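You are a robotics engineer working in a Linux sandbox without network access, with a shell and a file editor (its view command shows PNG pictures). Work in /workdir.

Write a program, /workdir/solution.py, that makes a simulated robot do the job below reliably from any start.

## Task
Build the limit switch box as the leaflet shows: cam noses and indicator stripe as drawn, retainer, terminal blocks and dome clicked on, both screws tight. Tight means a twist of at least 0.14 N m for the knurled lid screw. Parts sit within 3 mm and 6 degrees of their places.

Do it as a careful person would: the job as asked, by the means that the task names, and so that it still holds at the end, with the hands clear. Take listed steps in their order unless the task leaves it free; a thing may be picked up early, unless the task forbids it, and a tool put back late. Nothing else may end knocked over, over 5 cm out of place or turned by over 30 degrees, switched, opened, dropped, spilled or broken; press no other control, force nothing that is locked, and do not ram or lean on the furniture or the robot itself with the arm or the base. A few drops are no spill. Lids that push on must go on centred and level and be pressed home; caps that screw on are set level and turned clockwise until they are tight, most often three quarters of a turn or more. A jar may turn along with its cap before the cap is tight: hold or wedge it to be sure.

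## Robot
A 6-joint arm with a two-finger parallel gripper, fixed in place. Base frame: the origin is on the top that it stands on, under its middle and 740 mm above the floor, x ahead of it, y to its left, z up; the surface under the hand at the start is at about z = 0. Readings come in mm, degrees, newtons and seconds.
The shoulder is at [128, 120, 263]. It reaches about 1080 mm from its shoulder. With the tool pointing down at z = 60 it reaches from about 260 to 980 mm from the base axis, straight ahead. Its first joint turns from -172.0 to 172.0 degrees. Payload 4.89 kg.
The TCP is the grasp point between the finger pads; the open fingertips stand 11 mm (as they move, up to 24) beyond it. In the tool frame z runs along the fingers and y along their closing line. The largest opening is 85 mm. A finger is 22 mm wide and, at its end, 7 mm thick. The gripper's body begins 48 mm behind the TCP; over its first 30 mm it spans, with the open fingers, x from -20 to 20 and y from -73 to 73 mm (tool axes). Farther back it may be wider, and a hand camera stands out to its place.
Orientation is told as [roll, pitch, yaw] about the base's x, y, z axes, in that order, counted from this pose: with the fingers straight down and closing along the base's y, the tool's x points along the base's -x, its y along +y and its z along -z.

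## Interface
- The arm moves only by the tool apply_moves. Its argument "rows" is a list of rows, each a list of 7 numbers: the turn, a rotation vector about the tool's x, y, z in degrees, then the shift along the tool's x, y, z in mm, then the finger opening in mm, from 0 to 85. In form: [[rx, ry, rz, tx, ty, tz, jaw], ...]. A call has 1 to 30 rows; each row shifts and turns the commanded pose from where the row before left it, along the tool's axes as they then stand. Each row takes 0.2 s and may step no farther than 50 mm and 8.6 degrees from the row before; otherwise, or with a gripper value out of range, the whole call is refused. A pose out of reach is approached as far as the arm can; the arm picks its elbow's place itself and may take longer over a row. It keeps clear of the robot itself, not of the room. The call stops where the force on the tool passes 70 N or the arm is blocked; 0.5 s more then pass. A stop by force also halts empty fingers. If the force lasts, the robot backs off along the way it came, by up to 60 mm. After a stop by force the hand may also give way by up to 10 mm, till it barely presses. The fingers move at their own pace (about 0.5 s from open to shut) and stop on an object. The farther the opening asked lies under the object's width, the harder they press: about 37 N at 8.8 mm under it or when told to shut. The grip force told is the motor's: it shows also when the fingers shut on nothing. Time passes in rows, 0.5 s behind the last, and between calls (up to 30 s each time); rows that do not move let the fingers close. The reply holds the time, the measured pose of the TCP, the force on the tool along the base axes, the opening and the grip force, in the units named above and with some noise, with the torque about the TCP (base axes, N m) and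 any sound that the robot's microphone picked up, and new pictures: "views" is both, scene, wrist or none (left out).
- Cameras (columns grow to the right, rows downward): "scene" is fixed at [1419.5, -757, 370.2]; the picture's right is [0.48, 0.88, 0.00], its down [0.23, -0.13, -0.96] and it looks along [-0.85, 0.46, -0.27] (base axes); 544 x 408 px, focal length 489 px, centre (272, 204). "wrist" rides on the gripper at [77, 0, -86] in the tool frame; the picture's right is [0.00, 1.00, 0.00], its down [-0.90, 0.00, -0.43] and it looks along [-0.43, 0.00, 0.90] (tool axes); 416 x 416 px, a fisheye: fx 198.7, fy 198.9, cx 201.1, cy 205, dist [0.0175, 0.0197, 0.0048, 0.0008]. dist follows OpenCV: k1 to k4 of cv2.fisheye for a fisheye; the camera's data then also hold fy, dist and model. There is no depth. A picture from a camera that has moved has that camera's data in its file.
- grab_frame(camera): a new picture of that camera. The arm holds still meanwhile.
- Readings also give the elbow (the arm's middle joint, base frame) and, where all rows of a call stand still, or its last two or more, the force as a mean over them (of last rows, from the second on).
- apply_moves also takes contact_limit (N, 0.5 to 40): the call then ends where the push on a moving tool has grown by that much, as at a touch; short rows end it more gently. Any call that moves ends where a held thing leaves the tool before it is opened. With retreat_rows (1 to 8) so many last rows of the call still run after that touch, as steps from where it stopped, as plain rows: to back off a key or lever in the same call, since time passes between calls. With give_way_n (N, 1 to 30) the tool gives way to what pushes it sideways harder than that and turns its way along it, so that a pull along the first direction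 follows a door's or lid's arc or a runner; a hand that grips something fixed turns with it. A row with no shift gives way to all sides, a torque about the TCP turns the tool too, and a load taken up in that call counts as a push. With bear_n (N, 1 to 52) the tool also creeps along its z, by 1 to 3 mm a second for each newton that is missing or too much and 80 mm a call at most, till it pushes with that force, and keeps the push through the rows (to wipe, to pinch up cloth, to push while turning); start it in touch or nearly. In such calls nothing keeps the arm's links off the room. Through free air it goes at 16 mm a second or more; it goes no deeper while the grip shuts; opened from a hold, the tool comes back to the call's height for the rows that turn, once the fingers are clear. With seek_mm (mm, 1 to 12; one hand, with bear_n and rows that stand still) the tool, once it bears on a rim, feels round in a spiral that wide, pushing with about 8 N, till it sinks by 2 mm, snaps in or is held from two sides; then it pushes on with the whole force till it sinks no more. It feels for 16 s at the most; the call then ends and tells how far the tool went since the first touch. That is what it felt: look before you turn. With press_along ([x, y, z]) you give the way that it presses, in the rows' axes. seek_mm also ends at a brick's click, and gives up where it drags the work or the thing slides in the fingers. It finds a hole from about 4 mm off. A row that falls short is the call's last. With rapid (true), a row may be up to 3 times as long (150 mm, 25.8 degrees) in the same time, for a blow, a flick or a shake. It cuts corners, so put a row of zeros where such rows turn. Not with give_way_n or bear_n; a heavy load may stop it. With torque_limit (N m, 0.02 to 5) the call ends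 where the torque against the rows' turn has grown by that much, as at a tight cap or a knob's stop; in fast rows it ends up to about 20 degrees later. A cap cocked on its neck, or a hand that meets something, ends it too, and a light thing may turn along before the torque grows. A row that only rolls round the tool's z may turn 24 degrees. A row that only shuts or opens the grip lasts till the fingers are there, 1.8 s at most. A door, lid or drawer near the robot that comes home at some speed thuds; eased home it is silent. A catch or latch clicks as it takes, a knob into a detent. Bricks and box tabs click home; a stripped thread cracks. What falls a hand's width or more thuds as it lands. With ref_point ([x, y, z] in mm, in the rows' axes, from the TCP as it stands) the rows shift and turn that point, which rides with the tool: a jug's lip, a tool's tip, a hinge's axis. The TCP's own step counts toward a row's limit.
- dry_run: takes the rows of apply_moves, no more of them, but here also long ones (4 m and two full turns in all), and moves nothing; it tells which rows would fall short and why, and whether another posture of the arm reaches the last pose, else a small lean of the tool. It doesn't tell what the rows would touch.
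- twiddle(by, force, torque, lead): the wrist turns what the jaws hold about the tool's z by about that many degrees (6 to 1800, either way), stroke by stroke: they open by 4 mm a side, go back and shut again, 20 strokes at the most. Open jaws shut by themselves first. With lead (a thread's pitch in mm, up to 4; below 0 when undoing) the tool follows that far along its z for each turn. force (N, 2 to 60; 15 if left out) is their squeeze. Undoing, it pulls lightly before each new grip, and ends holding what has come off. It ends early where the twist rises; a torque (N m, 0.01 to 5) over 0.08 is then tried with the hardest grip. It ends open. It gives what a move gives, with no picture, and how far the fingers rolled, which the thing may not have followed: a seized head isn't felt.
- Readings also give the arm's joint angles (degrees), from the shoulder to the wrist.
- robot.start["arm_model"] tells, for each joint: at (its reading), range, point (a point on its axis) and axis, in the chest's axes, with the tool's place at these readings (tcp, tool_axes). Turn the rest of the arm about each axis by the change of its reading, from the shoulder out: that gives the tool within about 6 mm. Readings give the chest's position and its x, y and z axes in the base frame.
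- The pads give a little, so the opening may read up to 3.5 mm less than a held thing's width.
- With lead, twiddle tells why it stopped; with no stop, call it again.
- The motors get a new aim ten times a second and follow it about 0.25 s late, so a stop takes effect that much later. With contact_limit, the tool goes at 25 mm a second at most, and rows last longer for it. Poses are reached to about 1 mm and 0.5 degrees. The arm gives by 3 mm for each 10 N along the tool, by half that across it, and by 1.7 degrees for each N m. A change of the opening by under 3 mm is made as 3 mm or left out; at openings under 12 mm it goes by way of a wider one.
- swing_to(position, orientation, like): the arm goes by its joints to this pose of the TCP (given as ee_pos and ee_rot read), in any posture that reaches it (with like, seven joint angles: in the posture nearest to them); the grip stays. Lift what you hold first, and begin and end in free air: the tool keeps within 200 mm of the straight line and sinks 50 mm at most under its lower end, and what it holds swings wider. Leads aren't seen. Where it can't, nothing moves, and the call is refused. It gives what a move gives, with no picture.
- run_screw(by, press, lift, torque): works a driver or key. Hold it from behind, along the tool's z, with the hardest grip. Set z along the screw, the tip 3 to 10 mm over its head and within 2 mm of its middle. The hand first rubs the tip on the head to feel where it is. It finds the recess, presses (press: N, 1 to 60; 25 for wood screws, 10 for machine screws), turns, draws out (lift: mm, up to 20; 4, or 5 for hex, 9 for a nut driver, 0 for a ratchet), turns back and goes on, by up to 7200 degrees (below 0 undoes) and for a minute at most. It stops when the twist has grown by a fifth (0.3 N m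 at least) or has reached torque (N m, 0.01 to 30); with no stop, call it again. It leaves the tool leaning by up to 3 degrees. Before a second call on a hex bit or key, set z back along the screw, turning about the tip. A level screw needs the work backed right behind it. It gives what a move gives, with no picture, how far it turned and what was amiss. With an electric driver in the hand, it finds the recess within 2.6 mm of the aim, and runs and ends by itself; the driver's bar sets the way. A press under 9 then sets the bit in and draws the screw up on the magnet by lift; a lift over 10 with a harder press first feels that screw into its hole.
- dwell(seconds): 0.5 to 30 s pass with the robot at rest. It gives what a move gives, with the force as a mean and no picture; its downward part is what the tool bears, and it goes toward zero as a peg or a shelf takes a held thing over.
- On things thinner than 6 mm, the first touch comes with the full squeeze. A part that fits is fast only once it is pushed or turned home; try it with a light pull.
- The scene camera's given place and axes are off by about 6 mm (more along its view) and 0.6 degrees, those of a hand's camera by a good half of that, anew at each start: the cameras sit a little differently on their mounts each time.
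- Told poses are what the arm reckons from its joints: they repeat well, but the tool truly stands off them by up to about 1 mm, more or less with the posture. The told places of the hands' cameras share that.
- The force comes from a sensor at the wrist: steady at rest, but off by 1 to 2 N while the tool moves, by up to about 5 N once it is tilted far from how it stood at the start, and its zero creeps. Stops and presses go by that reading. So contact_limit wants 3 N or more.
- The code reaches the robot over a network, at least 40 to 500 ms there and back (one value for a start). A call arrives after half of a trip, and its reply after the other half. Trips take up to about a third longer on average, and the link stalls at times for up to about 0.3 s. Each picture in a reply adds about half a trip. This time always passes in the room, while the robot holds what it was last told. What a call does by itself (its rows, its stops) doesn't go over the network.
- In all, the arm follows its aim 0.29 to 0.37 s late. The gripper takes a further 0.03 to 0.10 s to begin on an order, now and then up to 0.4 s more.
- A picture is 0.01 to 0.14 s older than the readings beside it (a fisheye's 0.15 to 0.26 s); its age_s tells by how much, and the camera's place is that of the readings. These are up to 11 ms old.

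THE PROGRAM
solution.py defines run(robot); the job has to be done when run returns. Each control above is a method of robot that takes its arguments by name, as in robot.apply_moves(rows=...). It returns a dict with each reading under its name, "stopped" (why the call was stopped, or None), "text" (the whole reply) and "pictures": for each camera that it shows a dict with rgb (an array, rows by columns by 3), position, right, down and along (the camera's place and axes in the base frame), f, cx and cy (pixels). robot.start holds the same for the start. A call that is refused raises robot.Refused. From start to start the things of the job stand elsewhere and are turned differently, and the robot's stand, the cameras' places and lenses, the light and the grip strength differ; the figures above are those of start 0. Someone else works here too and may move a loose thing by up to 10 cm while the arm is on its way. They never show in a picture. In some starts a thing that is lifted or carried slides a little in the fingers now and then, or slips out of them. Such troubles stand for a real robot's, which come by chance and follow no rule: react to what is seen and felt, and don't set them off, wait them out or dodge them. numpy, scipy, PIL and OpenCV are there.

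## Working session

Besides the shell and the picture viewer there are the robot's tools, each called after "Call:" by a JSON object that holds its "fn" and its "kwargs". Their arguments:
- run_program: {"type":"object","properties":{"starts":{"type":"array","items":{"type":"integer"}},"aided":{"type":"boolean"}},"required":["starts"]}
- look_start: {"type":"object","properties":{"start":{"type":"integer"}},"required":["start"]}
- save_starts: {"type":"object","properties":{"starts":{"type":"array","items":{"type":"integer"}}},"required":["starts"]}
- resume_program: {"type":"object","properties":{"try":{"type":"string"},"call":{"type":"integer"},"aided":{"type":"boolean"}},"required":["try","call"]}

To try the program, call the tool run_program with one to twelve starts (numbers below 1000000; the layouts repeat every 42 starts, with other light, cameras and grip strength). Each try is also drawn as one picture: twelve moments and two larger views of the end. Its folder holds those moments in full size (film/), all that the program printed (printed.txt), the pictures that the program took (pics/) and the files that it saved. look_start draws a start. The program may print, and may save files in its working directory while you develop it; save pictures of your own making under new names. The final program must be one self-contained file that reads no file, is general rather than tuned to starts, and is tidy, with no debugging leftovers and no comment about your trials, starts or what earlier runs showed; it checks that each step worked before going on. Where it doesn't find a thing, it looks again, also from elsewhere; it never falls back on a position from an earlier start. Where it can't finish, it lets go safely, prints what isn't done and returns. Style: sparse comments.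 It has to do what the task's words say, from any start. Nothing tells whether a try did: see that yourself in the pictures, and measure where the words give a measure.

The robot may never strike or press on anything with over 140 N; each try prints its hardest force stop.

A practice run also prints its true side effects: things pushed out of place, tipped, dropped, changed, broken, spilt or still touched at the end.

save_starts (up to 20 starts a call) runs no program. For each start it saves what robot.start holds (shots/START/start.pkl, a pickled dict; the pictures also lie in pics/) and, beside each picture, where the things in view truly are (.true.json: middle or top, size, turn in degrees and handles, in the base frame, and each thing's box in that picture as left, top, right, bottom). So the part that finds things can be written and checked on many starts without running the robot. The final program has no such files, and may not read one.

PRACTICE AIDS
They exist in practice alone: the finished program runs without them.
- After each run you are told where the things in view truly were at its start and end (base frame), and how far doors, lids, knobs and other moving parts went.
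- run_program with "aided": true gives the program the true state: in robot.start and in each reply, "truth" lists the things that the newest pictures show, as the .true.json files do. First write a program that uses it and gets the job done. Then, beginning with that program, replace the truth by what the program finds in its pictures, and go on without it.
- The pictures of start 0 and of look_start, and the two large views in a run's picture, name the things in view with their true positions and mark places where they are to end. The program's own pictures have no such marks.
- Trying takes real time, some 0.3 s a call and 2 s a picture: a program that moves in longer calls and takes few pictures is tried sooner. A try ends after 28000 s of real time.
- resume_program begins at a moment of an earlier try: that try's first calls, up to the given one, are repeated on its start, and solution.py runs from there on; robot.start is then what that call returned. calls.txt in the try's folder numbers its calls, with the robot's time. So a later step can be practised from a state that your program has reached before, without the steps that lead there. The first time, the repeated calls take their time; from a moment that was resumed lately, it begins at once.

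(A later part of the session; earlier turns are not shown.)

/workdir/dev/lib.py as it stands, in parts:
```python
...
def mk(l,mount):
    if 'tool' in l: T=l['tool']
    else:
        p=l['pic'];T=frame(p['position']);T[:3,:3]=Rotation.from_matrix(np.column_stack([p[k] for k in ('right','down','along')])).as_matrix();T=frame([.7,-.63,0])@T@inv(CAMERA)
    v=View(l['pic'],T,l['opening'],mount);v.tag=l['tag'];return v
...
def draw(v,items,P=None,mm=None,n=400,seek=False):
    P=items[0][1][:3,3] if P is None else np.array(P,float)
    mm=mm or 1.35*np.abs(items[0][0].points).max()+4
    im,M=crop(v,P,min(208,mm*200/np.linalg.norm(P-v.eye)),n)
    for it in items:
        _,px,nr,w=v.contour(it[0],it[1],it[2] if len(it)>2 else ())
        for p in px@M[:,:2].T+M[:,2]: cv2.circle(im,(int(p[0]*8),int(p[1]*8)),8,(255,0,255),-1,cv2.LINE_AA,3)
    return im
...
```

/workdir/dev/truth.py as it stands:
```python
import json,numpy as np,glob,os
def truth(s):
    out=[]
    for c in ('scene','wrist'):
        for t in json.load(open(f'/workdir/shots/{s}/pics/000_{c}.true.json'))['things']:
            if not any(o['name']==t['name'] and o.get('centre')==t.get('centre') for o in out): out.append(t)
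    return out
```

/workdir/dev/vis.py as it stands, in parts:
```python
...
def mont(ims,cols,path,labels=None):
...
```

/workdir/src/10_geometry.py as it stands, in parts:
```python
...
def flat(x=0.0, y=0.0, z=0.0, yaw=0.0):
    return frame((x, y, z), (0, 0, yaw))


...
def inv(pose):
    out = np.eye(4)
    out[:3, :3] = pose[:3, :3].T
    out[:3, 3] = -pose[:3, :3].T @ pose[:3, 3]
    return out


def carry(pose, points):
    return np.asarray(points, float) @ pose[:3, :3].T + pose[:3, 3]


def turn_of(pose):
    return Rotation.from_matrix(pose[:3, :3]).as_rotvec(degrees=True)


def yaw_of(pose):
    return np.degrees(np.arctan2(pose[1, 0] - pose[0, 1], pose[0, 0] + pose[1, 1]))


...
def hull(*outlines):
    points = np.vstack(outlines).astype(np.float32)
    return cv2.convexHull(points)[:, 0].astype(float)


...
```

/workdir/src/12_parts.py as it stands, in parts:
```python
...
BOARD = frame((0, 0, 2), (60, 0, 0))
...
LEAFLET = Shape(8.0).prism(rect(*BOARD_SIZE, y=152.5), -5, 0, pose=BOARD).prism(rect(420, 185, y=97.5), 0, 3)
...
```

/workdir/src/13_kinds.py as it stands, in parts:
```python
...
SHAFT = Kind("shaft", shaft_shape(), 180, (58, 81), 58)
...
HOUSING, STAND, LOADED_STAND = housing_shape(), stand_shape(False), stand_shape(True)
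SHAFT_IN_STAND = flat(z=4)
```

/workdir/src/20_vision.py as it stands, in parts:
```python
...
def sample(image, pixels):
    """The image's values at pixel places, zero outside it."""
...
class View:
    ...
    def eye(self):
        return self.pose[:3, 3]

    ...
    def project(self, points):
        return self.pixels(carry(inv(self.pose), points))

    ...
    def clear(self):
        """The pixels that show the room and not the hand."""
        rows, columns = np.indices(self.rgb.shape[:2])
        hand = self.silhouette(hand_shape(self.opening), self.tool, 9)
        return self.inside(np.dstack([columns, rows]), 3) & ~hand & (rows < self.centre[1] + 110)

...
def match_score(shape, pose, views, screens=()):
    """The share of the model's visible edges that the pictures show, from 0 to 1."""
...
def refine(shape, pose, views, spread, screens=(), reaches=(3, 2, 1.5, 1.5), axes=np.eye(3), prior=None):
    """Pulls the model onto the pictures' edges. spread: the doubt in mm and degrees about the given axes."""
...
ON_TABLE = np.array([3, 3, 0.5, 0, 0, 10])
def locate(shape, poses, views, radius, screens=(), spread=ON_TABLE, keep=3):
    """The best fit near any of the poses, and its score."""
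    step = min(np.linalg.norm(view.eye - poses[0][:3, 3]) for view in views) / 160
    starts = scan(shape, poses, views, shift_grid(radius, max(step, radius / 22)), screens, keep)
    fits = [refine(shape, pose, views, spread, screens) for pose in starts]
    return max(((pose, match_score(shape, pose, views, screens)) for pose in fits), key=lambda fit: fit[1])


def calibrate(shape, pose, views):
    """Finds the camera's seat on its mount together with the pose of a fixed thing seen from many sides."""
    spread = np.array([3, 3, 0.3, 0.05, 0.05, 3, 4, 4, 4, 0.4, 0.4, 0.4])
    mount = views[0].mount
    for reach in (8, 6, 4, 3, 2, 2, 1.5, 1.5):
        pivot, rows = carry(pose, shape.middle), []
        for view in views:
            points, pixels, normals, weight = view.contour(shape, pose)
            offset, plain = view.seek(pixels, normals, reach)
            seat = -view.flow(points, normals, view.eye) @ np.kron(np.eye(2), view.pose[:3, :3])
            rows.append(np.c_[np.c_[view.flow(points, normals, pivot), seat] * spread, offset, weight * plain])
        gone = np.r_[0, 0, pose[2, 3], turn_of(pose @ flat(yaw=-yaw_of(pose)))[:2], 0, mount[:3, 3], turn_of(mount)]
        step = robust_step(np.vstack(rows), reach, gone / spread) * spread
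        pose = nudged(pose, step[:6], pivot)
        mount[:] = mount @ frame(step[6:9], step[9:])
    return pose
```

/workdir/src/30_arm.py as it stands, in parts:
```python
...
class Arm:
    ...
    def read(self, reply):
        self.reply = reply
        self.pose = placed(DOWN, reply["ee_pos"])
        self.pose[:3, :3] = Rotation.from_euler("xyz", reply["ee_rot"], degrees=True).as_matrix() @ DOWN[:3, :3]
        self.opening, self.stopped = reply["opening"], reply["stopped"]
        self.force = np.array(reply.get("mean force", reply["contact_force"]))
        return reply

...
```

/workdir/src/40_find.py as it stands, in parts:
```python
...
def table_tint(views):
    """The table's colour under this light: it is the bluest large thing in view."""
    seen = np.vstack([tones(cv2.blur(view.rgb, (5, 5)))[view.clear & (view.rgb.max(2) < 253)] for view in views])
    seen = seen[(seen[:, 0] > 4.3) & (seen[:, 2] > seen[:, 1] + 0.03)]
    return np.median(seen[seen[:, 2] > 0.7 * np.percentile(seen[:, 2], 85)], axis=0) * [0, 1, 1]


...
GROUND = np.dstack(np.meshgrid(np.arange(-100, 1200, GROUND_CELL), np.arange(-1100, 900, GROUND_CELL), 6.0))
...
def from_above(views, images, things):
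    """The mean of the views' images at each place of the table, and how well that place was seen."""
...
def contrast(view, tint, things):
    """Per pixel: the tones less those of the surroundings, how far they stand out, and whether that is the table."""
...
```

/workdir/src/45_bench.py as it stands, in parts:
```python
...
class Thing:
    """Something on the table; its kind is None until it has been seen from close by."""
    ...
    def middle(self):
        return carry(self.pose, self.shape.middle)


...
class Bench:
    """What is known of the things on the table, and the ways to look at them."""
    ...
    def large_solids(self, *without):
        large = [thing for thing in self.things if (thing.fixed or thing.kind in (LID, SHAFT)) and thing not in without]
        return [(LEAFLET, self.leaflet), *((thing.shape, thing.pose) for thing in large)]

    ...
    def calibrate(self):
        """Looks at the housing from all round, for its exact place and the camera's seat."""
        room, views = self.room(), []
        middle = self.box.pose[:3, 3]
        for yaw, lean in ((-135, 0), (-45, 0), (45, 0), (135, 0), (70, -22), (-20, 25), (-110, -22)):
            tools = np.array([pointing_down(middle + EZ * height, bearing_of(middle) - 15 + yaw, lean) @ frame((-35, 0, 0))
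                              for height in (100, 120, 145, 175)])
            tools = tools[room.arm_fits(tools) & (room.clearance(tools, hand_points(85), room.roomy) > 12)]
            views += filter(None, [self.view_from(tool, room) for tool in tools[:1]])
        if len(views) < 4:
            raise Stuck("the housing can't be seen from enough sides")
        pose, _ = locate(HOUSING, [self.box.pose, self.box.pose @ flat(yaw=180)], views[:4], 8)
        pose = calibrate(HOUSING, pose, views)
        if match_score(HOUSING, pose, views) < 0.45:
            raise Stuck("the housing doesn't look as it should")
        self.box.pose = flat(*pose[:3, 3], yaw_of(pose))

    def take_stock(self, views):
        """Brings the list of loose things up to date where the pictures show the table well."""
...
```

Call:
{"fn": "run_program", "kwargs": {"starts": [3,13,25,41,34,8]}}

```text
start 3: the program ran to its end; ended at 129 s after 49 calls; force stops 0; side effects: none; picture: runs/016_start3/film.png
truly, at the start (base frame, mm): shaft bush middle [818.0, -322.0, 9.0], turned -66.0 degrees; cam shaft middle [665.0, -205.0, 51.0], turned 0.0 degrees; red cam middle [793.0, -441.0, 5.0], turned 77.0 degrees; cam spacer middle [516.0, -213.0, 5.0], turned -95.0 degrees; green cam middle [599.0, -208.0, 5.0], turned 53.0 degrees; microswitch middle [432.0, -596.0, 5.0], turned -94.0 degrees; microswitch middle [391.0, -181.0, 5.0], turned 160.0 degrees; switch insulator middle [289.0, -236.0, 4.0], turned -147.0 degrees; switch box lid middle [259.0, -324.0, 30.0], turned 0.0 degrees; indicator drum middle [721.0, -342.0, 8.0], turned -21.0 degrees; switch retainer middle [186.0, -431.0, 6.0], turned 27.0 degrees; grey terminal block middle [628.0, -334.0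, 8.0], turned -88.0 degrees; blue terminal block middle [825.0, -226.0, 8.0], turned 104.0 degrees; yellow terminal block middle [787.0, -129.0, 8.0], turned 9.0 degrees; knurled lid screw middle [482.0, -137.0, 6.0], turned -8.0 degrees; knurled lid screw middle [485.0, -445.0, 6.0], turned -149.0 degrees
truly, at the end (base frame, mm): shaft bush middle [818.0, -322.0, 9.0], turned -66.0 degrees; cam shaft middle [665.0, -205.0, 51.0], turned 0.0 degrees; red cam middle [793.0, -441.0, 5.0], turned 77.0 degrees; cam spacer middle [516.0, -213.0, 5.0], turned -95.0 degrees; green cam middle [599.0, -208.0, 5.0], turned 53.0 degrees; microswitch middle [432.0, -596.0, 5.0], turned -94.0 degrees; microswitch middle [391.0, -181.0, 5.0], turned 160.0 degrees; switch insulator middle [289.0, -236.0, 4.0], turned -147.0 degrees; switch box lid middle [259.0, -324.0, 30.0], turned 0.0 degrees; indicator drum middle [721.0, -342.0, 8.0], turned -21.0 degrees; switch retainer middle [186.0, -431.0, 6.0], turned 27.0 degrees; grey terminal block middle [628.0, -334.0, 8.0], turned -88.0 degrees; blue terminal block middle [825.0, -226.0, 8.0], turned 104.0 degrees; yellow terminal block middle [787.0, -129.0, 8.0], turned 9.0 degrees; knurled lid screw middle [482.0, -137.0, 6.0], turned -8.0 degrees; knurled lid screw middle [485.0, -445.0, 6.0], turned -149.0 degrees
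leaflet 6 [602. -89.] 4 0.47
box 7 [ 496. -317.] 0 [163. 113.]
stock 13 20 79.3
mount [ 2.2  1.4 -6.6] [0.25 0.07 0.18] [ 5.000e+02 -3.202e+02 -4.000e-01] -0.3

start 13: the program ran to its end; ended at 98 s after 42 calls; force stops 0; side effects: none; picture: runs/016_start13/film.png
truly, at the start (base frame, mm): shaft bush middle [816.0, -195.0, 9.0], turned -87.0 degrees; cam shaft middle [785.0, -226.0, 51.0], turned -45.0 degrees; red cam middle [905.0, -201.0, 5.0], turned 99.0 degrees; cam spacer middle [467.0, -227.0, 5.0], turned 44.0 degrees; green cam middle [727.0, -93.0, 5.0], turned -84.0 degrees; microswitch middle [420.0, -282.0, 5.0], turned 85.0 degrees; microswitch middle [518.0, 78.0, 5.0], turned 70.0 degrees; switch insulator middle [398.0, -81.0, 4.0], turned 172.0 degrees; switch box lid middle [426.0, 198.0, 30.0], turned 172.0 degrees; indicator drum middle [684.0, -355.0, 8.0], turned 33.0 degrees; switch retainer middle [283.0, 0.0, 6.0], turned -52.0 degrees; grey terminal block middle [850.0, -361.0, 8.0], turned 10.0 degrees; blue terminal block middle [763.0, -384.0, 8.0], turned 119.0 degrees; yellow terminal block middle [858.0, -526.0, 8.0], turned 119.0 degrees; knurled lid screw middle [597.0, -440.0, 6.0], turned -80.0 degrees; knurled lid screw middle [607.0, -300.0, 6.0], turned -7.0 degrees
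truly, at the end (base frame, mm): shaft bush middle [816.0, -195.0, 9.0], turned -87.0 degrees; cam shaft middle [785.0, -226.0, 51.0], turned -45.0 degrees; red cam middle [905.0, -201.0, 5.0], turned 99.0 degrees; cam spacer middle [467.0, -227.0, 5.0], turned 44.0 degrees; green cam middle [727.0, -93.0, 5.0], turned -84.0 degrees; microswitch middle [420.0, -282.0, 5.0], turned 85.0 degrees; microswitch middle [518.0, 78.0, 5.0], turned 70.0 degrees; switch insulator middle [398.0, -81.0, 4.0], turned 172.0 degrees; switch box lid middle [426.0, 198.0, 30.0], turned 172.0 degrees; indicator drum middle [684.0, -355.0, 8.0], turned 33.0 degrees; switch retainer middle [283.0, 0.0, 6.0], turned -52.0 degrees; grey terminal block middle [850.0, -361.0, 8.0], turned 10.0 degrees; blue terminal block middle [763.0, -384.0, 8.0], turned 119.0 degrees; yellow terminal block middle [858.0, -526.0, 8.0], turned 119.0 degrees; knurled lid screw middle [597.0, -440.0, 6.0], turned -80.0 degrees; knurled lid screw middle [607.0, -300.0, 6.0], turned -7.0 degrees
leaflet 3 [693.  11.] -46 0.71
box 5 [ 582. -189.] -45 [163. 113.]
stock 11 21 54.3
mount [ 3.8  0.4 -4.5] [-0.01  0.04 -0.11] [ 586.8 -191.    -0.6] -44.9

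start 25: the program ran to its end; ended at 116 s after 46 calls; force stops 0; side effects: none; picture: runs/016_start25/film.png
truly, at the start (base frame, mm): shaft bush middle [955.0, -193.0, 9.0], turned 20.0 degrees; cam shaft middle [785.0, -155.0, 51.0], turned -45.0 degrees; red cam middle [799.0, -94.0, 5.0], turned -40.0 degrees; cam spacer middle [738.0, -292.0, 5.0], turned 0.0 degrees; green cam middle [667.0, -32.0, 5.0], turned -8.0 degrees; microswitch middle [440.0, 39.0, 5.0], turned -28.0 degrees; microswitch middle [605.0, 61.0, 5.0], turned -22.0 degrees; switch insulator middle [275.0, 130.0, 4.0], turned -122.0 degrees; switch box lid middle [318.0, -54.0, 30.0], turned -38.0 degrees; indicator drum middle [599.0, -299.0, 8.0], turned 93.0 degrees; switch retainer middle [372.0, 162.0, 6.0], turned -66.0 degrees; grey terminal block middle [635.0, -258.0, 8.0], turned -34.0 degrees; blue terminal block middle [508.0, 17.0, 8.0], turned -81.0 degrees; yellow terminal block middle [652.0, -367.0, 8.0], turned -175.0 degrees; knurled lid screw middle [797.0, -231.0, 6.0], turned 103.0 degrees; knurled lid screw middle [705.0, -65.0, 6.0], turned -122.0 degrees
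truly, at the end (base frame, mm): shaft bush middle [955.0, -193.0, 9.0], turned 20.0 degrees; cam shaft middle [785.0, -155.0, 51.0], turned -45.0 degrees; red cam middle [799.0, -94.0, 5.0], turned -40.0 degrees; cam spacer middle [738.0, -292.0, 5.0], turned 0.0 degrees; green cam middle [667.0, -32.0, 5.0], turned -8.0 degrees; microswitch middle [440.0, 39.0, 5.0], turned -28.0 degrees; microswitch middle [605.0, 61.0, 5.0], turned -22.0 degrees; switch insulator middle [275.0, 130.0, 4.0], turned -122.0 degrees; switch box lid middle [318.0, -54.0, 30.0], turned -38.0 degrees; indicator drum middle [599.0, -299.0, 8.0], turned 93.0 degrees; switch retainer middle [372.0, 162.0, 6.0], turned -66.0 degrees; grey terminal block middle [635.0, -258.0, 8.0], turned -34.0 degrees; blue terminal block middle [508.0, 17.0, 8.0], turned -81.0 degrees; yellow terminal block middle [652.0, -367.0, 8.0], turned -175.0 degrees; knurled lid screw middle [797.0, -231.0, 6.0], turned 103.0 degrees; knurled lid screw middle [705.0, -65.0, 6.0], turned -122.0 degrees
leaflet 6 [765.  18.] -53 0.41
box 7 [ 587. -127.] -45 [170. 120.]
stock 13 28 69.7
mount [-0.   1.1  6.3] [-0.38  0.5  -0.15] [ 5.871e+02 -1.202e+02 -3.000e-01] -44.9

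start 41: the program ran to its end; ended at 105 s after 44 calls; force stops 0; side effects: none; picture: runs/016_start41/film.png
truly, at the start (base frame, mm): shaft bush middle [729.0, -337.0, 9.0], turned 165.0 degrees; cam shaft middle [615.0, -255.0, 51.0], turned 0.0 degrees; red cam middle [650.0, -638.0, 5.0], turned 73.0 degrees; cam spacer middle [759.0, -462.0, 5.0], turned -20.0 degrees; green cam middle [595.0, -353.0, 5.0], turned 163.0 degrees; microswitch middle [566.0, -525.0, 5.0], turned -83.0 degrees; microswitch middle [364.0, -591.0, 5.0], turned 106.0 degrees; switch insulator middle [374.0, -500.0, 4.0], turned 176.0 degrees; switch box lid middle [239.0, -274.0, 30.0], turned 133.0 degrees; indicator drum middle [917.0, -508.0, 8.0], turned 40.0 degrees; switch retainer middle [157.0, -403.0, 6.0], turned -4.0 degrees; grey terminal block middle [781.0, -398.0, 8.0], turned 42.0 degrees; blue terminal block middle [769.0, -232.0, 8.0], turned -78.0 degrees; yellow terminal block middle [651.0, -432.0, 8.0], turned 65.0 degrees; knurled lid screw middle [422.0, -307.0, 11.0], turned 159.0 degrees; knurled lid screw middle [844.0, -504.0, 6.0], turned -27.0 degrees
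truly, at the end (base frame, mm): shaft bush middle [729.0, -337.0, 9.0], turned 165.0 degrees; cam shaft middle [615.0, -255.0, 51.0], turned 0.0 degrees; red cam middle [650.0, -638.0, 5.0], turned 73.0 degrees; cam spacer middle [759.0, -462.0, 5.0], turned -20.0 degrees; green cam middle [595.0, -353.0, 5.0], turned 163.0 degrees; microswitch middle [566.0, -525.0, 5.0], turned -83.0 degrees; microswitch middle [364.0, -591.0, 5.0], turned 106.0 degrees; switch insulator middle [374.0, -500.0, 4.0], turned 176.0 degrees; switch box lid middle [239.0, -274.0, 30.0], turned 133.0 degrees; indicator drum middle [917.0, -508.0, 8.0], turned 40.0 degrees; switch retainer middle [157.0, -403.0, 6.0], turned -4.0 degrees; grey terminal block middle [781.0, -398.0, 8.0], turned 42.0 degrees; blue terminal block middle [769.0, -232.0, 8.0], turned -78.0 degrees; yellow terminal block middle [651.0, -432.0, 8.0], turned 65.0 degrees; knurled lid screw middle [422.0, -307.0, 11.0], turned 159.0 degrees; knurled lid screw middle [844.0, -504.0, 6.0], turned -27.0 degrees
leaflet 3 [ 504. -167.] -2 0.67
box 5 [ 450. -368.] 0 [163. 113.]
stock 11 24 59.3
mount [ 0.7  0.7 -2.3] [-0.03  0.33 -0.08] [ 4.502e+02 -3.700e+02 -3.000e-01] 0.2

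start 34: the program ran to its end; ended at 119 s after 53 calls; force stops 0; side effects: none; picture: runs/016_start34/film.png
truly, at the start (base frame, mm): shaft bush middle [565.0, -491.0, 9.0], turned 49.0 degrees; cam shaft middle [665.0, -255.0, 51.0], turned 0.0 degrees; red cam middle [473.0, -299.0, 5.0], turned -150.0 degrees; cam spacer middle [647.0, -366.0, 5.0], turned -135.0 degrees; green cam middle [894.0, -409.0, 5.0], turned 97.0 degrees; microswitch middle [210.0, -302.0, 5.0], turned 165.0 degrees; microswitch middle [297.0, -631.0, 5.0], turned -13.0 degrees; switch insulator middle [323.0, -474.0, 4.0], turned 115.0 degrees; switch box lid middle [451.0, -595.0, 30.0], turned -72.0 degrees; indicator drum middle [454.0, -246.0, 8.0], turned 33.0 degrees; switch retainer middle [265.0, -556.0, 6.0], turned 27.0 degrees; grey terminal block middle [548.0, -583.0, 8.0], turned -175.0 degrees; blue terminal block middle [762.0, -87.0, 8.0], turned -85.0 degrees; yellow terminal block middle [644.0, -454.0, 8.0], turned 57.0 degrees; knurled lid screw middle [840.0, -562.0, 6.0], turned -107.0 degrees; knurled lid screw middle [693.0, -530.0, 6.0], turned -33.0 degrees
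truly, at the end (base frame, mm): shaft bush middle [565.0, -491.0, 9.0], turned 49.0 degrees; cam shaft middle [665.0, -255.0, 51.0], turned 0.0 degrees; red cam middle [473.0, -299.0, 5.0], turned -150.0 degrees; cam spacer middle [647.0, -366.0, 5.0], turned -135.0 degrees; green cam middle [894.0, -409.0, 5.0], turned 97.0 degrees; microswitch middle [210.0, -302.0, 5.0], turned 165.0 degrees; microswitch middle [297.0, -631.0, 5.0], turned -13.0 degrees; switch insulator middle [323.0, -474.0, 4.0], turned 115.0 degrees; switch box lid middle [451.0, -595.0, 30.0], turned -72.0 degrees; indicator drum middle [454.0, -246.0, 8.0], turned 33.0 degrees; switch retainer middle [265.0, -556.0, 6.0], turned 27.0 degrees; grey terminal block middle [548.0, -583.0, 8.0], turned -175.0 degrees; blue terminal block middle [762.0, -87.0, 8.0], turned -85.0 degrees; yellow terminal block middle [644.0, -454.0, 8.0], turned 57.0 degrees; knurled lid screw middle [840.0, -562.0, 6.0], turned -107.0 degrees; knurled lid screw middle [693.0, -530.0, 6.0], turned -33.0 degrees
leaflet 6 [ 378. -141.] 7 0.4
box 8 [ 493. -369.] 0 [163. 112.]
stock 16 20 74.4
mount [ 3.9  2.  -4.5] [ 0.2  -0.31 -0.37] [ 497.3 -367.6   -2.2] 0.4

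start 8: the program ran to its end; ended at 102 s after 43 calls; force stops 0; side effects: none; picture: runs/016_start8/film.png
truly, at the start (base frame, mm): shaft bush middle [575.0, -398.0, 9.0], turned -55.0 degrees; cam shaft middle [615.0, -205.0, 51.0], turned 0.0 degrees; red cam middle [669.0, -328.0, 5.0], turned 68.0 degrees; cam spacer middle [606.0, -330.0, 5.0], turned -69.0 degrees; green cam middle [517.0, -524.0, 5.0], turned 28.0 degrees; microswitch middle [423.0, -208.0, 5.0], turned -145.0 degrees; microswitch middle [418.0, -466.0, 5.0], turned 123.0 degrees; switch insulator middle [275.0, -444.0, 4.0], turned -79.0 degrees; switch box lid middle [243.0, -222.0, 30.0], turned 98.0 degrees; indicator drum middle [491.0, -416.0, 8.0], turned 61.0 degrees; switch retainer middle [62.0, -330.0, 6.0], turned -34.0 degrees; grey terminal block middle [805.0, -544.0, 8.0], turned 70.0 degrees; blue terminal block middle [776.0, -351.0, 8.0], turned 144.0 degrees; yellow terminal block middle [640.0, -465.0, 8.0], turned 142.0 degrees; knurled lid screw middle [513.0, -190.0, 6.0], turned 19.0 degrees; knurled lid screw middle [448.0, -229.0, 7.0], turned -56.0 degrees
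truly, at the end (base frame, mm): shaft bush middle [575.0, -398.0, 9.0], turned -55.0 degrees; cam shaft middle [615.0, -205.0, 51.0], turned 0.0 degrees; red cam middle [669.0, -328.0, 5.0], turned 68.0 degrees; cam spacer middle [606.0, -330.0, 5.0], turned -69.0 degrees; green cam middle [517.0, -524.0, 5.0], turned 28.0 degrees; microswitch middle [423.0, -208.0, 5.0], turned -145.0 degrees; microswitch middle [418.0, -466.0, 5.0], turned 123.0 degrees; switch insulator middle [275.0, -444.0, 4.0], turned -79.0 degrees; switch box lid middle [243.0, -222.0, 30.0], turned 98.0 degrees; indicator drum middle [491.0, -416.0, 8.0], turned 61.0 degrees; switch retainer middle [62.0, -330.0, 6.0], turned -34.0 degrees; grey terminal block middle [805.0, -544.0, 8.0], turned 70.0 degrees; blue terminal block middle [776.0, -351.0, 8.0], turned 144.0 degrees; yellow terminal block middle [640.0, -465.0, 8.0], turned 142.0 degrees; knurled lid screw middle [513.0, -190.0, 6.0], turned 19.0 degrees; knurled lid screw middle [448.0, -229.0, 7.0], turned -56.0 degrees
leaflet 6 [ 582. -118.] -2 0.52
box 8 [ 453. -314.] 0 [164. 113.]
stock 13 23 70.3
STUCK the housing doesn't look as it should
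```

```bash
cd /workdir; cat > dev/t_read.py <<'E'
exec(open('/workdir/dev/lib.py').read())
def rectify(V,P,s=2.2):
    X,Y=np.meshgrid(np.arange(-210,210,1/s),np.arange(305,0,-1/s));W=carry(P@BOARD,np.dstack([X,Y,0*X]));tot=0;ws=1e-9
    for v in V:
        px=v.project(W);d=v.eye-W;r=np.linalg.norm(d,axis=2);w=(np.maximum(d@(P@BOARD)[:3,2],0)/r**3*1e4)**8*(sample(v.clear.astype(np.float32),px)>.99)
        tot=tot+sample(v.rgb,px)*w[...,None];ws=ws+w
    return tot/np.maximum(ws,1e-30)[...,None] if 0 else tot/(ws-1e-9+1e-40)[...,None]
ims=[];runs=sys.argv[1:]
for r in runs:
    L=pickle.load(open(f'runs/{r}/log.pkl','rb'));S=pickle.load(open(f'runs/{r}/state.pkl','rb'));M=L[-1]['mount'];V=[mk(l,M) for l in L]
    P=refine(LEAFLET,S['leaflet'],V,ON_TABLE,reaches=(5,3,2,2));ims.append(np.nan_to_num(rectify([v for v in V if v.tag=='leaf'] or V,P)))
mont(ims,2,'v/a.jpg',runs)
E
python3 dev/t_read.py 016_start3 016_start13 016_start25 016_start41 2>&1 | tail -3
```

```text
(no output)
```

View /workdir/v/a.jpg

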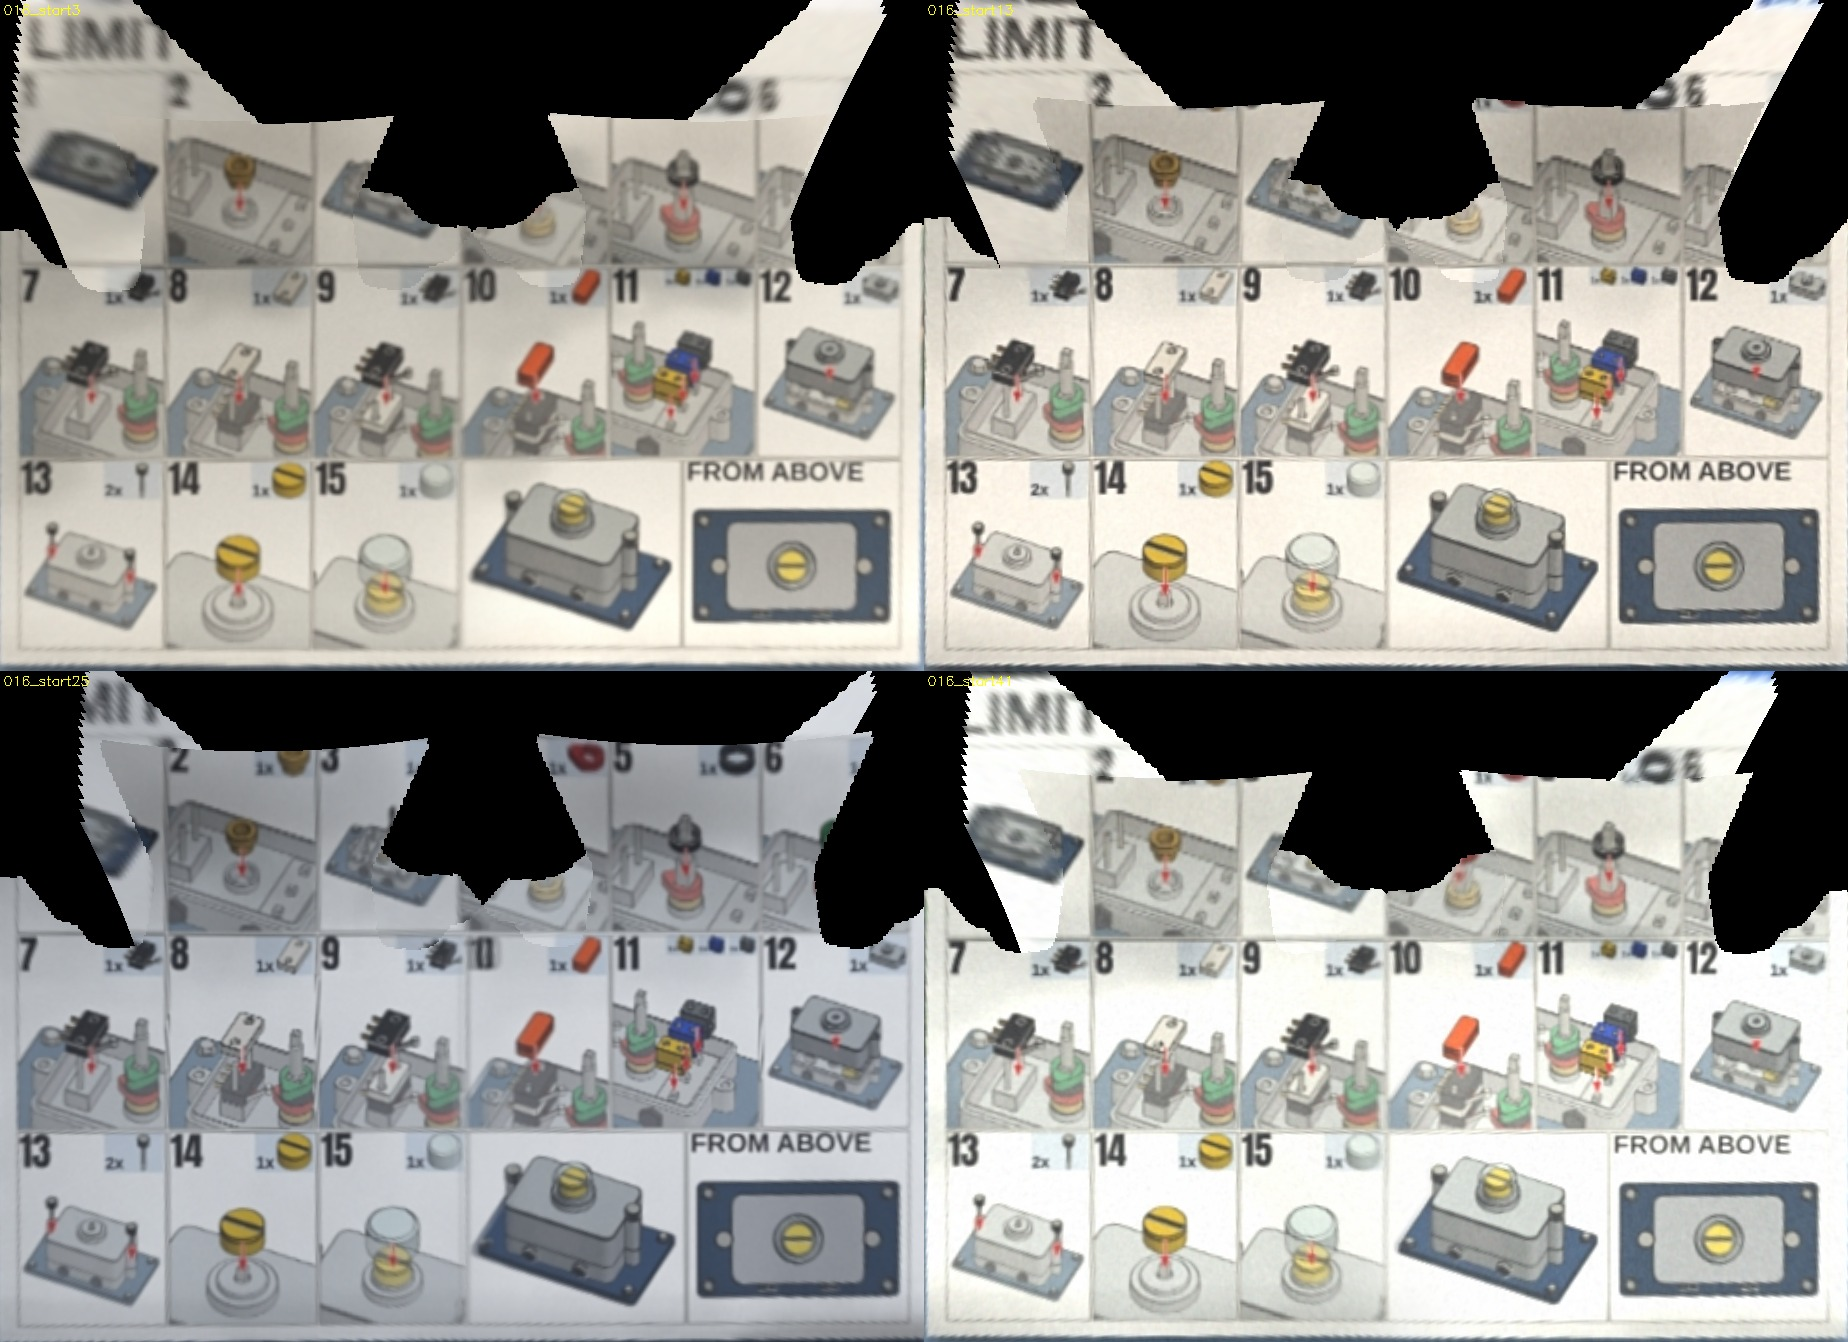

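```bash
cd /workdir; cat > /tmp/t.py <<'E'
exec(open('/workdir/dev/lib.py').read())
from truth import truth
ims=[]
for s in (8,34,3,13,25,41):
    L=pickle.load(open(f'runs/016_start{s}/log.pkl','rb'));S=pickle.load(open(f'runs/016_start{s}/state.pkl','rb'));M=np.eye(4);V=[mk(l,M) for l in L if l['tag']=='calib']
    sh=[t for t in truth(s) if t['name']=='cam shaft'][0];H0=flat(*sh['centre'][:2],0,sh['yaw'])@flat(-165,-115)
    H=calibrate(HOUSING,H0,V)
    print(s,(inv(H0)@H)[:3,3],turn_of(inv(H0)@H),M[:3,3],turn_of(M),np.round([match_score(HOUSING,H,[v]) for v in V],2),[int(v.eye[2]) for v in V])
    if s in (8,34): ims+=[draw(v,[(HOUSING,H)],mm=110,n=300) for v in V[:5]]
mont(ims,5,'v/a.jpg')
E
python3 /tmp/t.py
```

```text
8 [-0.17 -0.81  0.52] [ 0.    0.01 -0.02] [-1.37  6.51 -2.63] [-0.13  0.45  0.32] [0.81 0.87 0.82 0.79 0.78 0.81 0.74] [189, 189, 189, 189, 168, 197, 168]
34 [-0.14  0.13 -0.5 ] [ 0.01  0.01 -0.04] [ 5.01  3.38 -5.49] [-0.16  0.05  0.11] [0.83 0.87 0.83 0.84 0.82 0.84 0.79] [191, 191, 191, 191, 169, 199, 168]
3 [ 0.01 -0.17 -0.42] [-0.    0.01 -0.32] [ 2.15  1.39 -6.59] [0.25 0.07 0.18] [0.8  0.81 0.79 0.83 0.82 0.81 0.74] [192, 192, 192, 192, 169, 202, 169]
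13 [ 0.16 -0.38 -0.57] [-0.02  0.03  0.1 ] [ 3.76  0.36 -4.51] [-0.01  0.04 -0.1 ] [0.86 0.85 0.86 0.83 0.77 0.83 0.79] [189, 189, 189, 189, 166, 199, 166]
25 [ 0.44 -0.32 -0.33] [0.01 0.01 0.11] [-0.01  1.12  6.28] [-0.38  0.5  -0.15] [0.83 0.83 0.81 0.8  0.75 0.81 0.81] [181, 181, 181, 181, 161, 190, 161]
41 [ 0.17  0.01 -0.34] [-0.01  0.02  0.18] [ 0.7   0.69 -2.29] [-0.03  0.33 -0.09] [0.69 0.76 0.64 0.72 0.82 0.75 0.58] [188, 188, 188, 188, 166, 197, 165]
```

View /workdir/v/a.jpg

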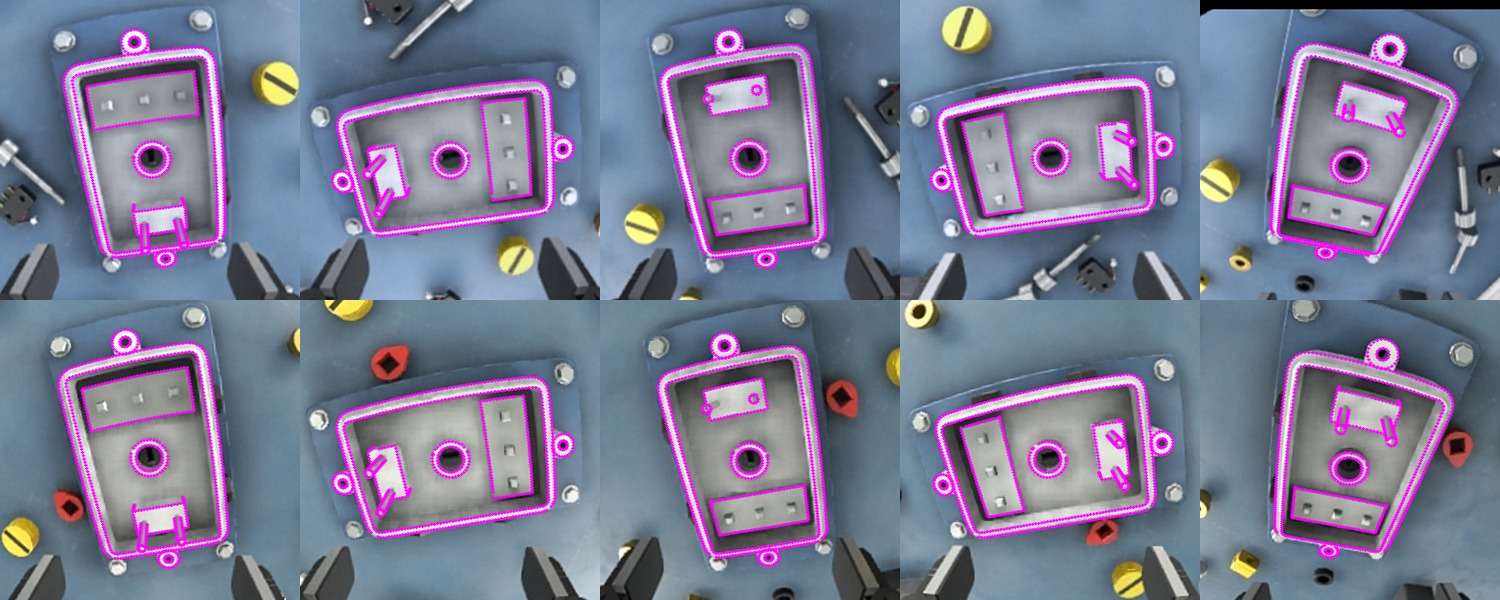

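```bash
cd /workdir; python3 - <<'E'
p='src/20_vision.py';s=open(p).read()
s=s.replace('''def calibrate(shape, pose, views):
    """Finds the camera's seat on its mount together with the pose of a fixed thing seen from many sides."""
    spread = np.array([3, 3, 0.3, 0.05, 0.05, 3, 4, 4, 4, 0.4, 0.4, 0.4])
    mount = views[0].mount
    for reach in (8, 6, 4, 3, 2, 2, 1.5, 1.5):
''','''def calibrate_roughly(shape, pose, views):
    """Shifts the camera's seat so that the thing stands on the table, and at one place, in all views."""
    guesses = [pose @ flat(z=z, yaw=yaw) for z in (-7, 0, 7) for yaw in (0, 180)]
    fits = [locate(shape, guesses, [view], 18, spread=np.array([3, 3, 4, 0, 0, 5])) for view in views]
    slopes = np.vstack([np.c_[np.eye(3, 2), -view.pose[:3, :3]] for view in views])
    seen = np.concatenate([fit[:3, 3] for fit, _ in fits])
    trust = np.repeat([score ** 3 for _, score in fits], 3)
    x, y, *shift = np.linalg.lstsq(slopes * trust[:, None], seen * trust)[0]
    views[0].mount[:3, 3] += shift
    return flat(x, y, 0, yaw_of(max(fits, key=lambda fit: fit[1])[0]))


def calibrate(shape, pose, views):
    """Finds the camera's seat on its mount together with the pose of a fixed thing seen from many sides."""
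    spread = np.array([3, 3, 0.3, 0.05, 0.05, 3, 4, 4, 4, 0.4, 0.4, 0.4])
    pose, mount = calibrate_roughly(shape, pose, views), views[0].mount
    for reach in (3, 3, 2, 2, 1.5, 1.5):
''').replace("np.linalg.lstsq(slopes * trust[:, None], seen * trust)","np.linalg.lstsq(slopes * trust[:, None], seen * trust, rcond=None)")
open(p,'w').write(s)
p='src/45_bench.py';s=open(p).read()
s=s.replace('''        pose, _ = locate(HOUSING, [self.box.pose, self.box.pose @ flat(yaw=180)], views[:4], 8)
        pose = calibrate(HOUSING, pose, views)
''','''        pose = calibrate(HOUSING, self.box.pose, views)
''')
open(p,'w').write(s)
E
cat > dev/t_stock.py <<'E'
exec(open('/workdir/dev/lib.py').read())
from truth import truth
ims=[];out=[];lab=[]
for r in sys.argv[1:]:
    s=int(r.split('start')[1])%42
    L=pickle.load(open(f'runs/{r}/log.pkl','rb'));S=pickle.load(open(f'runs/{r}/state.pkl','rb'));M=np.eye(4);A=[mk(l,M) for l in L];V=[v for v in A if v.tag in('around','survey')]
    T=truth(s);sh=[t for t in T if t['name']=='cam shaft'][0];H0=flat(*sh['centre'][:2],0,sh['yaw'])@flat(-165,-115)
    C=[v for v in A if v.tag=='calib'];t=time.time();H=calibrate(HOUSING,S['box'],C);print(s,(inv(H0)@H)[:3,3],M[:3,3],round(match_score(HOUSING,H,C),2),round(time.time()-t,1))
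    b=Bench(None);b.latest=V[0];b.tint=table_tint([v for v in V if v.tag=='around']);b.leaflet=refine(LEAFLET,S['leaflet'],V,ON_TABLE,reaches=(5,3,2))
    st=refine(LOADED_STAND,S['stand'],V,ON_TABLE);b.things=[Thing(HOUSING,H,fixed=True),Thing(STAND,st,fixed=True),Thing(SHAFT.shape,st@SHAFT_IN_STAND,SHAFT)]
    b.take_stock(V);left=[t for t in T if t['name'] not in('cam shaft',)];extra=[]
    for th in b.things[3:]:
        m=th.middle[:2];t=min(left,key=lambda t:np.linalg.norm(t['centre'][:2]-m)) if left else None
        if t and np.linalg.norm(t['centre'][:2]-m)<22:
            left.remove(t)
            if th.colour is not None: out.append((t['name'],th.colour,np.ptp(th.shape.points,axis=0)[:2]))
        else: extra.append((m.round().tolist(),np.round(th.colour,2).tolist() if th.colour is not None else None,np.ptp(th.shape.points,axis=0)[:2].round().tolist()))
    print('  missed',[(t['name'],t['centre']) for t in left]);print('  extra',extra)
    im,seen=from_above(V,[contrast(v,b.tint,b.large_solids()) for v in V],b.large_solids())
    g=np.dstack([im[...,3]*255]*3);g[seen<.15]+=[60,0,0];g=np.clip(g,0,255).astype(np.uint8)
    for th in b.things[3:]: cv2.polylines(g,[np.round((hull(carry(th.pose,th.shape.points)[:,:2])-GROUND[0,0,:2])/2.5).astype(np.int32)],True,(0,255,0))
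    A_=(H0@flat(-560,340))[:2];Mx=np.c_[A_[:,0],-A_[:,1],(A_[:,3]-GROUND[0,0,:2])/2.5]
    ims.append(cv2.warpAffine(g,Mx,(448,272),flags=cv2.WARP_INVERSE_MAP|cv2.INTER_LINEAR));lab.append(s)
mont(ims,3,'v/a.jpg',lab)
for n in sorted({o[0] for o in out}):
    c=np.array([o[1] for o in out if o[0]==n]);print(f'{n:22s}',c.mean(0),c.std(0),len(c))
E
python3 dev/t_stock.py 016_start{3,13,25,41,34,8}
```

```text
3 [ 0.01 -0.17 -0.42] [ 2.15  1.39 -6.59] 0.81 2.5
  missed []
  extra [([409.0, -445.0], [0.25, -0.11, -0.22], [42.0, 40.0]), ([1171.0, -19.0], [-0.29, 0.06, -0.14], [52.0, 112.0]), ([822.0, -5.0], [-0.58, -0.19, -0.4], [15.0, 35.0]), ([1064.0, 135.0], [0.04, 0.02, 0.08], [8.0, 10.0])]
13 [ 0.16 -0.38 -0.57] [ 3.76  0.36 -4.51] 0.83 2.6
  missed []
  extra [([630.0, -304.0], [0.05, -0.12, -0.21], [10.0, 8.0]), ([22.0, -219.0], [0.08, 0.05, 0.18], [50.0, 32.0]), ([359.0, -194.0], [0.3, -0.11, -0.23], [42.0, 42.0])]
25 [ 0.44 -0.32 -0.33] [-0.01  1.12  6.28] 0.81 2.7
  missed []
  extra [([646.0, -795.0], [-0.05, -0.03, -0.11], [58.0, 55.0]), ([549.0, -698.0], [-0.08, -0.02, -0.11], [38.0, 40.0]), ([395.0, -546.0], [-0.01, -0.04, -0.12], [70.0, 72.0]), ([240.0, -390.0], [-0.08, -0.04, -0.12], [75.0, 80.0]), ([116.0, -269.0], [-0.03, -0.04, -0.13], [38.0, 28.0]), ([436.0, -186.0], [0.28, -0.12, -0.24], [42.0, 42.0]), ([-19.0, 159.0], [0.16, 0.01, 0.11], [32.0, 12.0]), ([834.0, 289.0], [-0.01, 0.03, 0.15], [68.0, 68.0]), ([459.0, 651.0], [0.37, -0.08, 0.17], [62.0, 32.0])]
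41 [ 0.17  0.01 -0.34] [ 0.7   0.69 -2.29] 0.72 2.7
  missed []
  extra [([1101.0, -766.0], [0.01, -0.07, -0.13], [12.0, 22.0]), ([446.0, -235.0], [0.36, -0.13, -0.27], [48.0, 45.0]), ([391.0, 86.0], [-0.03, 0.03, 0.12], [18.0, 8.0]), ([420.0, 88.0], [-0.04, 0.04, 0.12], [30.0, 10.0]), ([341.0, 88.0], [-0.06, 0.04, 0.11], [22.0, 5.0])]
34 [-0.14  0.13 -0.5 ] [ 5.01  3.37 -5.49] 0.84 2.7
  missed []
  extra [([434.0, -300.0], [-0.24, 0.05, 0.1], [22.0, 15.0]), ([359.0, -211.0], [0.38, -0.13, -0.25], [42.0, 42.0]), ([134.0, -40.0], [-0.16, 0.06, 0.13], [12.0, 20.0])]
8 [-0.16 -0.81  0.52] [-1.37  6.52 -2.63] 0.81 2.5
  missed [('knurled lid screw', [513.0, -190.0, 6.0]), ('knurled lid screw', [448.0, -229.0, 7.0])]
  extra [([959.0, -758.0], [-0.1, -0.04, -0.13], [112.0, 25.0]), ([529.0, -396.0], [0.01, 0.04, 0.1], [12.0, 12.0]), ([106.0, -238.0], [0.44, -0.11, -0.23], [42.0, 55.0]), ([809.0, -64.0], [-0.38, -0.16, -0.37], [12.0, 28.0]), ([1120.0, 48.0], [-0.25, -0.06, -0.24], [50.0, 95.0]), ([1065.0, 125.0], [0.04, 0.03, 0.12], [35.0, 30.0])]
blue terminal block    [-0.12  0.14  0.5 ] [0.09 0.02 0.07] 6
cam spacer             [-0.71 -0.1  -0.16] [0.09 0.01 0.02] 6
green cam              [-0.34  0.44 -0.04] [0.1  0.03 0.02] 6
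grey terminal block    [ 0.03 -0.14 -0.24] [0.15 0.03 0.04] 6
indicator drum         [ 0.07 -0.23 -1.04] [0.12 0.03 0.18] 6
knurled lid screw      [ 0.15 -0.14 -0.25] [0.09 0.02 0.04] 10
microswitch            [-0.52 -0.18 -0.3 ] [0.07 0.01 0.02] 12
red cam                [-0.3  -0.85 -0.98] [0.07 0.09 0.11] 6
shaft bush             [-0.14 -0.29 -0.84] [0.06 0.02 0.05] 6
switch insulator       [ 0.5  -0.18 -0.34] [0.11 0.02 0.04] 6
switch retainer        [ 0.06 -0.56 -0.98] [0.05 0.11 0.15] 6
yellow terminal block  [ 0.16 -0.23 -1.02] [0.05 0.03 0.11] 6
```

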